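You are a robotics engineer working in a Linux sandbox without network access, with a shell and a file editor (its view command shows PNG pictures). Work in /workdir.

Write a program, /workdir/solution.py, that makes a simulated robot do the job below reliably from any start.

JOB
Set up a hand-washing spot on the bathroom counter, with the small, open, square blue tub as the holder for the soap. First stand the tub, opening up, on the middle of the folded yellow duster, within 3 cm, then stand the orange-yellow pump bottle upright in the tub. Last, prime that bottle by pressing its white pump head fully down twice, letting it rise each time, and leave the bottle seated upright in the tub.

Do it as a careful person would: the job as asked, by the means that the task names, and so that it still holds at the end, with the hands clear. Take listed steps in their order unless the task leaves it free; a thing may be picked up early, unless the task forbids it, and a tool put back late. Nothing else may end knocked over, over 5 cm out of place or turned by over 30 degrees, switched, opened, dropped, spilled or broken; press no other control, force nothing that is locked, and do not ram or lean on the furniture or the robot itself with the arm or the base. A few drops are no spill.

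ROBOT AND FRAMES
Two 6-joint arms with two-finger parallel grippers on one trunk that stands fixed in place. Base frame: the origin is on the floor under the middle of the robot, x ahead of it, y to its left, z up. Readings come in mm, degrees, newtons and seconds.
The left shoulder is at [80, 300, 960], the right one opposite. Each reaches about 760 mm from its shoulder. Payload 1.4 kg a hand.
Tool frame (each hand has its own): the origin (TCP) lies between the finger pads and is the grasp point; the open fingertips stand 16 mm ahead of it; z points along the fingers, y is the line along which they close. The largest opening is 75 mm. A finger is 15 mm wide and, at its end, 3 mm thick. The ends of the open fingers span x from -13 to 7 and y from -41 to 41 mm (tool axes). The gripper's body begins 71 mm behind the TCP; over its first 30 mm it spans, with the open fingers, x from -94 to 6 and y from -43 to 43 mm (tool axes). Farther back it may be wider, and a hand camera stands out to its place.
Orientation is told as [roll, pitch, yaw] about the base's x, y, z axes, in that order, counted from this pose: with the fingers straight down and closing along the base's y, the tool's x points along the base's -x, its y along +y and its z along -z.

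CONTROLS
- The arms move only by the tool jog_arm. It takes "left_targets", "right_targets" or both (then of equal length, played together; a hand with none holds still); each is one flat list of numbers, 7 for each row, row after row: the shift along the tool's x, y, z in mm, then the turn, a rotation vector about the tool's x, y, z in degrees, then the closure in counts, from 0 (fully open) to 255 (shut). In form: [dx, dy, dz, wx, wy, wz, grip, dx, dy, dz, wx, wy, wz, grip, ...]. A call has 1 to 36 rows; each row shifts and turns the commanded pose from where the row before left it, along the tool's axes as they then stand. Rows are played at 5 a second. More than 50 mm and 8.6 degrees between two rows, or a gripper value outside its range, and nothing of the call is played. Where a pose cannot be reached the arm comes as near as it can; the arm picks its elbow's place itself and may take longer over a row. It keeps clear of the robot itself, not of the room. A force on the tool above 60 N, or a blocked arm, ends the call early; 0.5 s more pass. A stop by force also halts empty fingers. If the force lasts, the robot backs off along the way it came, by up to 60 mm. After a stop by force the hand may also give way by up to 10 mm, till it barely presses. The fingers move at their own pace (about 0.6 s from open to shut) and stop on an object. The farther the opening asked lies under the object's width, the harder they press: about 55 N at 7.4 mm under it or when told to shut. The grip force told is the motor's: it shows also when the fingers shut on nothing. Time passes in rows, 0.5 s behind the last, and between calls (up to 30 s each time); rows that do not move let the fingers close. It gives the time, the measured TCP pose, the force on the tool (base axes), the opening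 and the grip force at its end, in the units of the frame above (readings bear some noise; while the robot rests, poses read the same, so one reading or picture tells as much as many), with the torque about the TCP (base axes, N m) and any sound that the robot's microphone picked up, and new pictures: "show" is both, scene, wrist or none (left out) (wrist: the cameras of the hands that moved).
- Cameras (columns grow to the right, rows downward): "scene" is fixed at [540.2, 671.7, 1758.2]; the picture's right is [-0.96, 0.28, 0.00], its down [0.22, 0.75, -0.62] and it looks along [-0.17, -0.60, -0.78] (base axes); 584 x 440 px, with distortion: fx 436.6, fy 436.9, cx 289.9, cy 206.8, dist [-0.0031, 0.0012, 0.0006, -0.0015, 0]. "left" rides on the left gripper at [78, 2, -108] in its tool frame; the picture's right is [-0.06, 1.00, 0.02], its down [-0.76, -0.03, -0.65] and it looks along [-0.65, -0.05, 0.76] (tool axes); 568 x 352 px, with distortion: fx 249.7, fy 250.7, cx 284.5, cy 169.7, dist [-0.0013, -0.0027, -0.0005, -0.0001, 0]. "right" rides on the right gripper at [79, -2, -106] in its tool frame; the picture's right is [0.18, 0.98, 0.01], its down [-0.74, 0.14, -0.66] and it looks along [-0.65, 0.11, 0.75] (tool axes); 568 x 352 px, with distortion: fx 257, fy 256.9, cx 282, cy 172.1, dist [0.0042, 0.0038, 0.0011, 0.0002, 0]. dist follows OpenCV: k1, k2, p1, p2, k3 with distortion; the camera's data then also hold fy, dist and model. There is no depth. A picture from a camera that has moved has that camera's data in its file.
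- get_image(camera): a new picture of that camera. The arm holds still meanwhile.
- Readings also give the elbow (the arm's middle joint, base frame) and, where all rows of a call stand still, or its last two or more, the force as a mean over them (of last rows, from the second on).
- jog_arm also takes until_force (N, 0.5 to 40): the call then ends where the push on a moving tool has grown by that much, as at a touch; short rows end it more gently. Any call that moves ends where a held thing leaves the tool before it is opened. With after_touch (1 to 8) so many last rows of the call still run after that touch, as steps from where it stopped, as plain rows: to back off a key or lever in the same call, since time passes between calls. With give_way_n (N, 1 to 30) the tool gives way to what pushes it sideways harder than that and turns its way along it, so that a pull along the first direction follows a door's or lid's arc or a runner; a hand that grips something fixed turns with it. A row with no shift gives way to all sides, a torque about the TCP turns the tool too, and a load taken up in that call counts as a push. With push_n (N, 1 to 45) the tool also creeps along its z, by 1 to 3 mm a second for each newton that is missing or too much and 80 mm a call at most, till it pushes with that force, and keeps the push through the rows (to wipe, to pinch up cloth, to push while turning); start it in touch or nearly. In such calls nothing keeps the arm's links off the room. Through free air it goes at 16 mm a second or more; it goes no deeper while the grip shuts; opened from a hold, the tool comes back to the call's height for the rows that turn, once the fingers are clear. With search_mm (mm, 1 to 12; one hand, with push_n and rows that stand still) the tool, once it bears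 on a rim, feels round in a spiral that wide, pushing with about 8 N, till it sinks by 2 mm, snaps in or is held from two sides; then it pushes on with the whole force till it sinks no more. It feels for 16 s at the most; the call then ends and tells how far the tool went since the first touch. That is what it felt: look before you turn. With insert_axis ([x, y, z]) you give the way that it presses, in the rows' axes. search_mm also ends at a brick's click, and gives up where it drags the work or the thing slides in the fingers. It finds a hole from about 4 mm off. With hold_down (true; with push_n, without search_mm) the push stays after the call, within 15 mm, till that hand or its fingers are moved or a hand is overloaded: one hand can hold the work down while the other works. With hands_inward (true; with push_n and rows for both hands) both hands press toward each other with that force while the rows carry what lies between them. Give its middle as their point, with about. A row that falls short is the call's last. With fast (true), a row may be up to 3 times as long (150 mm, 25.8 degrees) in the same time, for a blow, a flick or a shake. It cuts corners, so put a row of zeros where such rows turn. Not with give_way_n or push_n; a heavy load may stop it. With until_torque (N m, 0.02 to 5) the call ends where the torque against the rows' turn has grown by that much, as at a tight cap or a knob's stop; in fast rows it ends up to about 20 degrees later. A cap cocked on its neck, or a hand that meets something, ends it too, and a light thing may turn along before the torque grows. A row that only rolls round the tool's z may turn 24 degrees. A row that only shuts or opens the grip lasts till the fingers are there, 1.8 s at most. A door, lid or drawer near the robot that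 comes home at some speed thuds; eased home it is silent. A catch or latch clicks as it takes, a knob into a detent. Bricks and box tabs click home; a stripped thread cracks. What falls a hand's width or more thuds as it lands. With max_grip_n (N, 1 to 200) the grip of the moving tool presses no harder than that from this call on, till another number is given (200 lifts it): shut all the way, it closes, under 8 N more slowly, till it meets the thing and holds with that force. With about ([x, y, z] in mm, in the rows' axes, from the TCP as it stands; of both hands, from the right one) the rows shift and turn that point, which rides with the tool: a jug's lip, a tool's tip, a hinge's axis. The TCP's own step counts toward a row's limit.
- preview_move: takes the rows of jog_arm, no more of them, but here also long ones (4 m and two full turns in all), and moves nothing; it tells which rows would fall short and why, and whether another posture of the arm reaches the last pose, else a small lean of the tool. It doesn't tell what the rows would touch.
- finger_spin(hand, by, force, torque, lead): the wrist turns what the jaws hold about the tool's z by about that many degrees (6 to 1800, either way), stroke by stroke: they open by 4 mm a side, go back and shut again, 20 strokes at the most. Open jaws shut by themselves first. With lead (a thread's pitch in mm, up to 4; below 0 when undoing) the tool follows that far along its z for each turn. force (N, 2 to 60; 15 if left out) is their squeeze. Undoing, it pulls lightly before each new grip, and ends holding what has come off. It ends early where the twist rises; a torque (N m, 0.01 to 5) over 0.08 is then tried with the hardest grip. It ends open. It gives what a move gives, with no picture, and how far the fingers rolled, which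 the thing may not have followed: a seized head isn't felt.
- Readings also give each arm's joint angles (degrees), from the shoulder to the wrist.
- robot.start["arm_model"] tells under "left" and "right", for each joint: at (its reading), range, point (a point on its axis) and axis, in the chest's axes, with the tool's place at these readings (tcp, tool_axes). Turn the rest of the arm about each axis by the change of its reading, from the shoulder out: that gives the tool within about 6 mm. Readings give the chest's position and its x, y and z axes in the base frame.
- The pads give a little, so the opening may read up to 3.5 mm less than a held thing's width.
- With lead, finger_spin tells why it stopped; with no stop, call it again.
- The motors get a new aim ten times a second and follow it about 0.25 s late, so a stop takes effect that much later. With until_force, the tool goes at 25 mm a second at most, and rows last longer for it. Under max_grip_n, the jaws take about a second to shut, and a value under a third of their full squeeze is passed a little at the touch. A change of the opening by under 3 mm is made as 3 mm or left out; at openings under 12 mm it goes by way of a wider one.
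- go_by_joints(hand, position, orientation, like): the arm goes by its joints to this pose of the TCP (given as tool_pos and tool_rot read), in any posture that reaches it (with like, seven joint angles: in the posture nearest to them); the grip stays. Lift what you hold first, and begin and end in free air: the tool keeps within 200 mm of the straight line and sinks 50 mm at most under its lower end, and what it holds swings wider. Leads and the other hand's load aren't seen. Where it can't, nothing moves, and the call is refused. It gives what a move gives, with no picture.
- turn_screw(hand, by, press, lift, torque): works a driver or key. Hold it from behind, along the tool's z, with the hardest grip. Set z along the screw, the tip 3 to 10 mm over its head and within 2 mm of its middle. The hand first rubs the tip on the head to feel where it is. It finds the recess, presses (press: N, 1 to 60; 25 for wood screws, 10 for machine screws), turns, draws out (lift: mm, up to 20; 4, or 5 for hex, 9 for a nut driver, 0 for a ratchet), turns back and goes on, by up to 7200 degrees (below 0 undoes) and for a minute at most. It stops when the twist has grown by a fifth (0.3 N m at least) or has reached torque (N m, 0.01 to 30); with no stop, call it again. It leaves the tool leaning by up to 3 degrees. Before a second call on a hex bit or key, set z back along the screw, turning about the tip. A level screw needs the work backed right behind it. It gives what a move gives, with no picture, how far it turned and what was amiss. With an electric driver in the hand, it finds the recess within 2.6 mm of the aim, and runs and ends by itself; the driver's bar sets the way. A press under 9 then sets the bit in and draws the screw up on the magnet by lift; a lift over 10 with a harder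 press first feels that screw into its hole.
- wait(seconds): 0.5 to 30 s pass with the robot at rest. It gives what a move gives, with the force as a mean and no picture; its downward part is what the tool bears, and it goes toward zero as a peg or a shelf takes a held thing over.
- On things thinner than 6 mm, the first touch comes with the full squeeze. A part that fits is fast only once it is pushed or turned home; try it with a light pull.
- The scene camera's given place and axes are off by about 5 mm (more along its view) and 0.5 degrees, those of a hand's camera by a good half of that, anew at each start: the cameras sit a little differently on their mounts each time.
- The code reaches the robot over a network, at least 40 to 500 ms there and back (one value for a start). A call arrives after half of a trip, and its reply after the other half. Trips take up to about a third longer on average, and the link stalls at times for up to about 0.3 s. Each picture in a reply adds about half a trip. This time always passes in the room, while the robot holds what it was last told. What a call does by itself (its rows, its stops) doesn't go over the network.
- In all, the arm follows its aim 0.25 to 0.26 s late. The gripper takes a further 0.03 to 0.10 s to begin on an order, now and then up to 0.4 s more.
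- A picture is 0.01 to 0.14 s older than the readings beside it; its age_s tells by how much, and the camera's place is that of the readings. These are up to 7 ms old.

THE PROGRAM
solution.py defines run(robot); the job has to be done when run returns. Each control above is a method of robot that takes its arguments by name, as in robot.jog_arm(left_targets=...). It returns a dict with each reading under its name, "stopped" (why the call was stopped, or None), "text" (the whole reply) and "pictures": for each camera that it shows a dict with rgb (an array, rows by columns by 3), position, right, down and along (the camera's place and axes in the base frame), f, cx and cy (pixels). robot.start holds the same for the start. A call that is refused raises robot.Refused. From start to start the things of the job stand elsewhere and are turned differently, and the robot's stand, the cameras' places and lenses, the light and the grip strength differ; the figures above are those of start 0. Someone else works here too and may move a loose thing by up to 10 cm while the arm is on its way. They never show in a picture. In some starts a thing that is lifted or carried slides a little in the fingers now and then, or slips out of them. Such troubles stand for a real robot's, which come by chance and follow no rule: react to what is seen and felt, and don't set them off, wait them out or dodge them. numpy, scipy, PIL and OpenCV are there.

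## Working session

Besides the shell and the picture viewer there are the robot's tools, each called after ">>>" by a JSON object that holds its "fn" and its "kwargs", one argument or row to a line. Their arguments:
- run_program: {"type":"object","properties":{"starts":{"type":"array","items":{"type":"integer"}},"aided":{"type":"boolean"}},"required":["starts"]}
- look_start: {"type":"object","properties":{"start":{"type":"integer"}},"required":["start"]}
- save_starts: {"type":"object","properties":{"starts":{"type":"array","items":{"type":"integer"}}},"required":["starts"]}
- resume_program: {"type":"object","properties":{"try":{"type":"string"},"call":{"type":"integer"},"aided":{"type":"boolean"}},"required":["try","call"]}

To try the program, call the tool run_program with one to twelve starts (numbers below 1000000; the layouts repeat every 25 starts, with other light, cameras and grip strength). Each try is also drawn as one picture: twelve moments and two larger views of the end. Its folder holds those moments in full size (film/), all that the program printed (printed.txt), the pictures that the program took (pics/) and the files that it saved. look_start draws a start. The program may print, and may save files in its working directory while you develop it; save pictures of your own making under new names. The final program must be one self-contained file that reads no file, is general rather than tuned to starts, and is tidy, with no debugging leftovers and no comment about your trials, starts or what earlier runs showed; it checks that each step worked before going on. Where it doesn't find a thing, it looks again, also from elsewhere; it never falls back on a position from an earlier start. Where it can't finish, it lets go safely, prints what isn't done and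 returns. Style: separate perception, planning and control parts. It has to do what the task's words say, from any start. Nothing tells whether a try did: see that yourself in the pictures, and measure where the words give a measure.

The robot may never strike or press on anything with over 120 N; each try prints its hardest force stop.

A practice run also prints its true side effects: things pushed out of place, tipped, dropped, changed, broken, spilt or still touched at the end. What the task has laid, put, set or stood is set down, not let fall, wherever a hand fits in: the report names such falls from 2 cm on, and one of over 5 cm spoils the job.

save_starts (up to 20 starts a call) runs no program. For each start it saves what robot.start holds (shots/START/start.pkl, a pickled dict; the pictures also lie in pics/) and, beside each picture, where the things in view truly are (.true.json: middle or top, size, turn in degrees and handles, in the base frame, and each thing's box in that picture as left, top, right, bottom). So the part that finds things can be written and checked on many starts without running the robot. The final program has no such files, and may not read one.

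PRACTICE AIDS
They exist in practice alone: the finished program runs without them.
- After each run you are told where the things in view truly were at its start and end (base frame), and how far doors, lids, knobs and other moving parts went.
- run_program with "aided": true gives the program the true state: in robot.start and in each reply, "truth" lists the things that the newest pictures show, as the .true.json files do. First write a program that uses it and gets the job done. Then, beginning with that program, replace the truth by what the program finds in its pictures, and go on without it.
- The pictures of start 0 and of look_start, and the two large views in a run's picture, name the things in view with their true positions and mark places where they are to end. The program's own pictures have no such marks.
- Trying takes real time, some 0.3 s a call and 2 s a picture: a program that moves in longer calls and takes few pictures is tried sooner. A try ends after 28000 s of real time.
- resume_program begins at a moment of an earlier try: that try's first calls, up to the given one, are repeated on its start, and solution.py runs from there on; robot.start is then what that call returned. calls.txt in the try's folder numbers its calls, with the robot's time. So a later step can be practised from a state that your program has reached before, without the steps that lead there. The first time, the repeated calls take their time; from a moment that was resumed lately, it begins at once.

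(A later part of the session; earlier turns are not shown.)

View /workdir/v/strokes038.png

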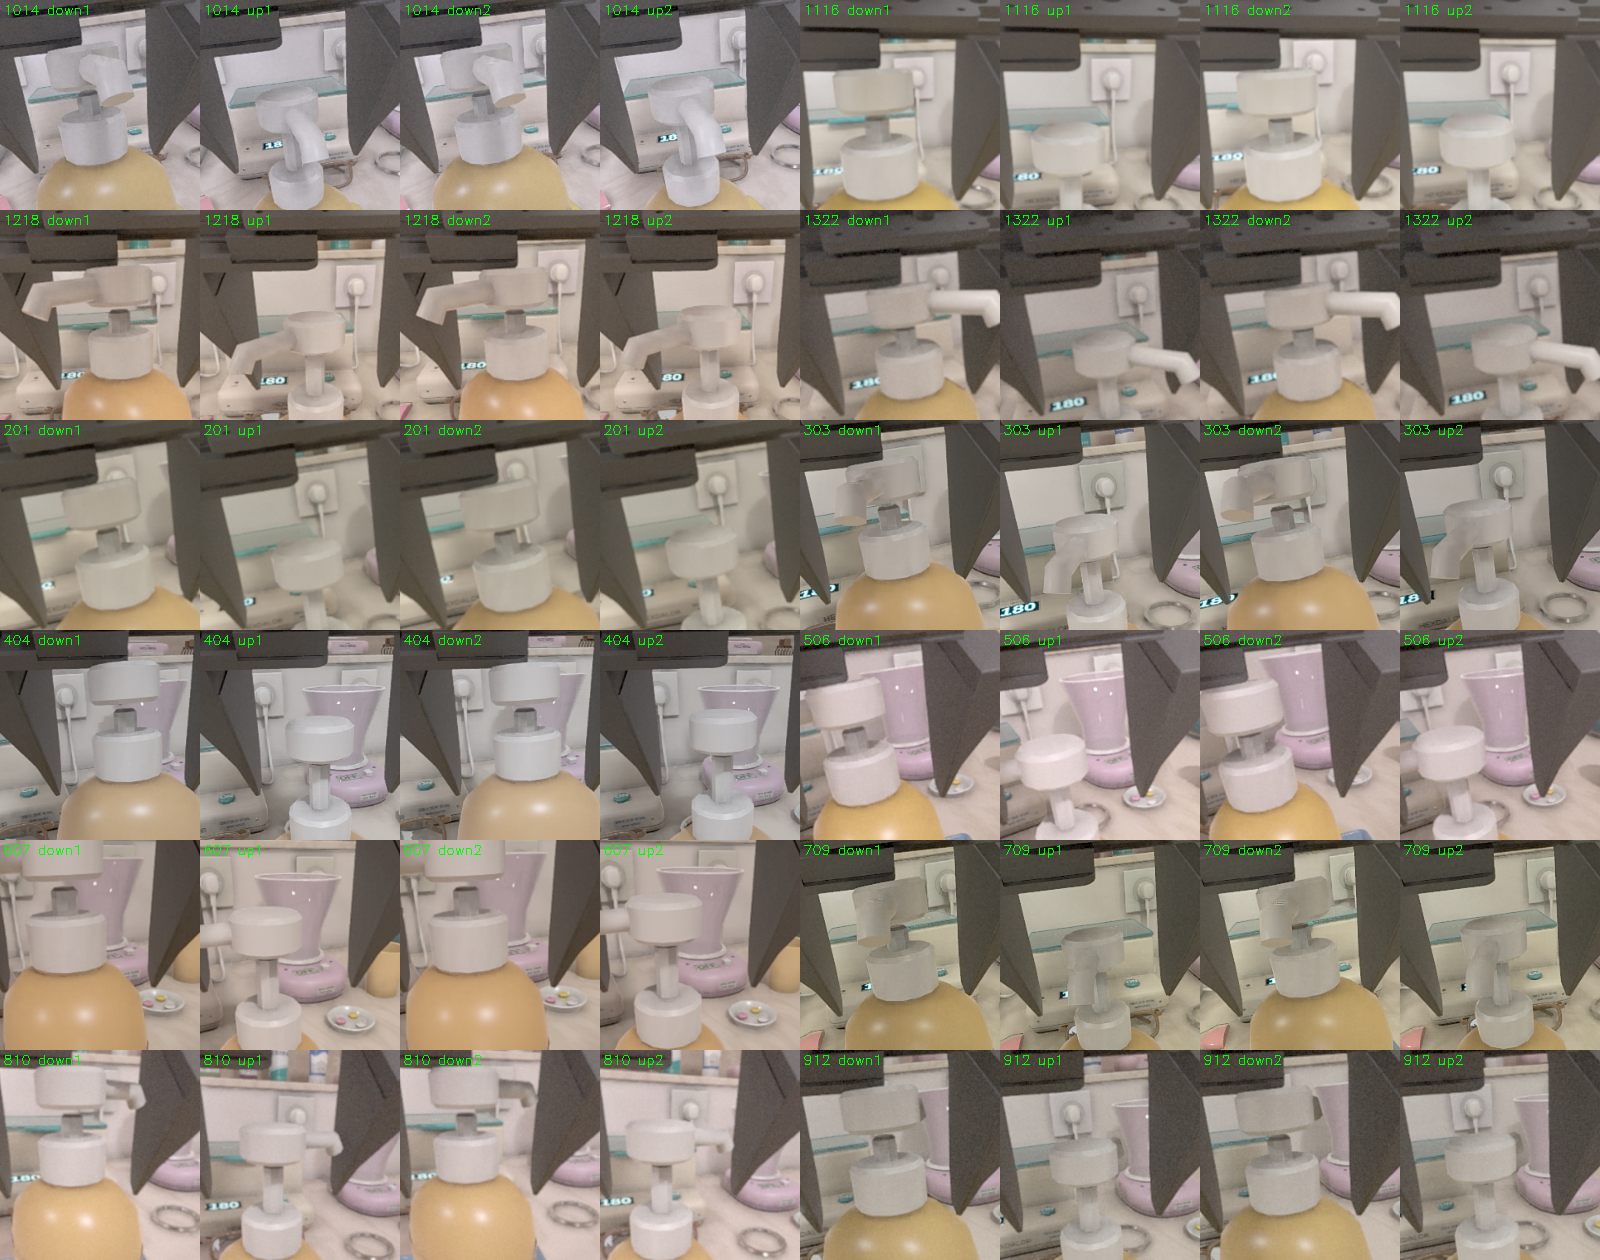

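View /workdir/v/moved.png

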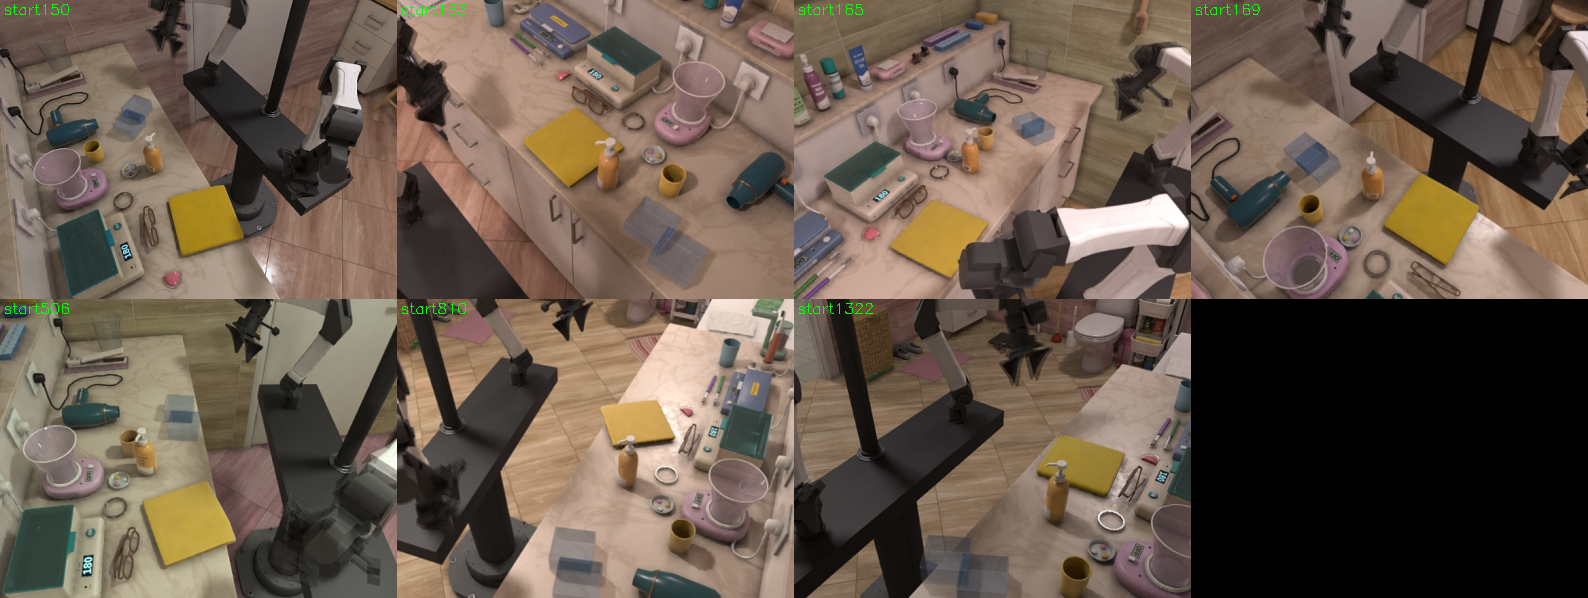

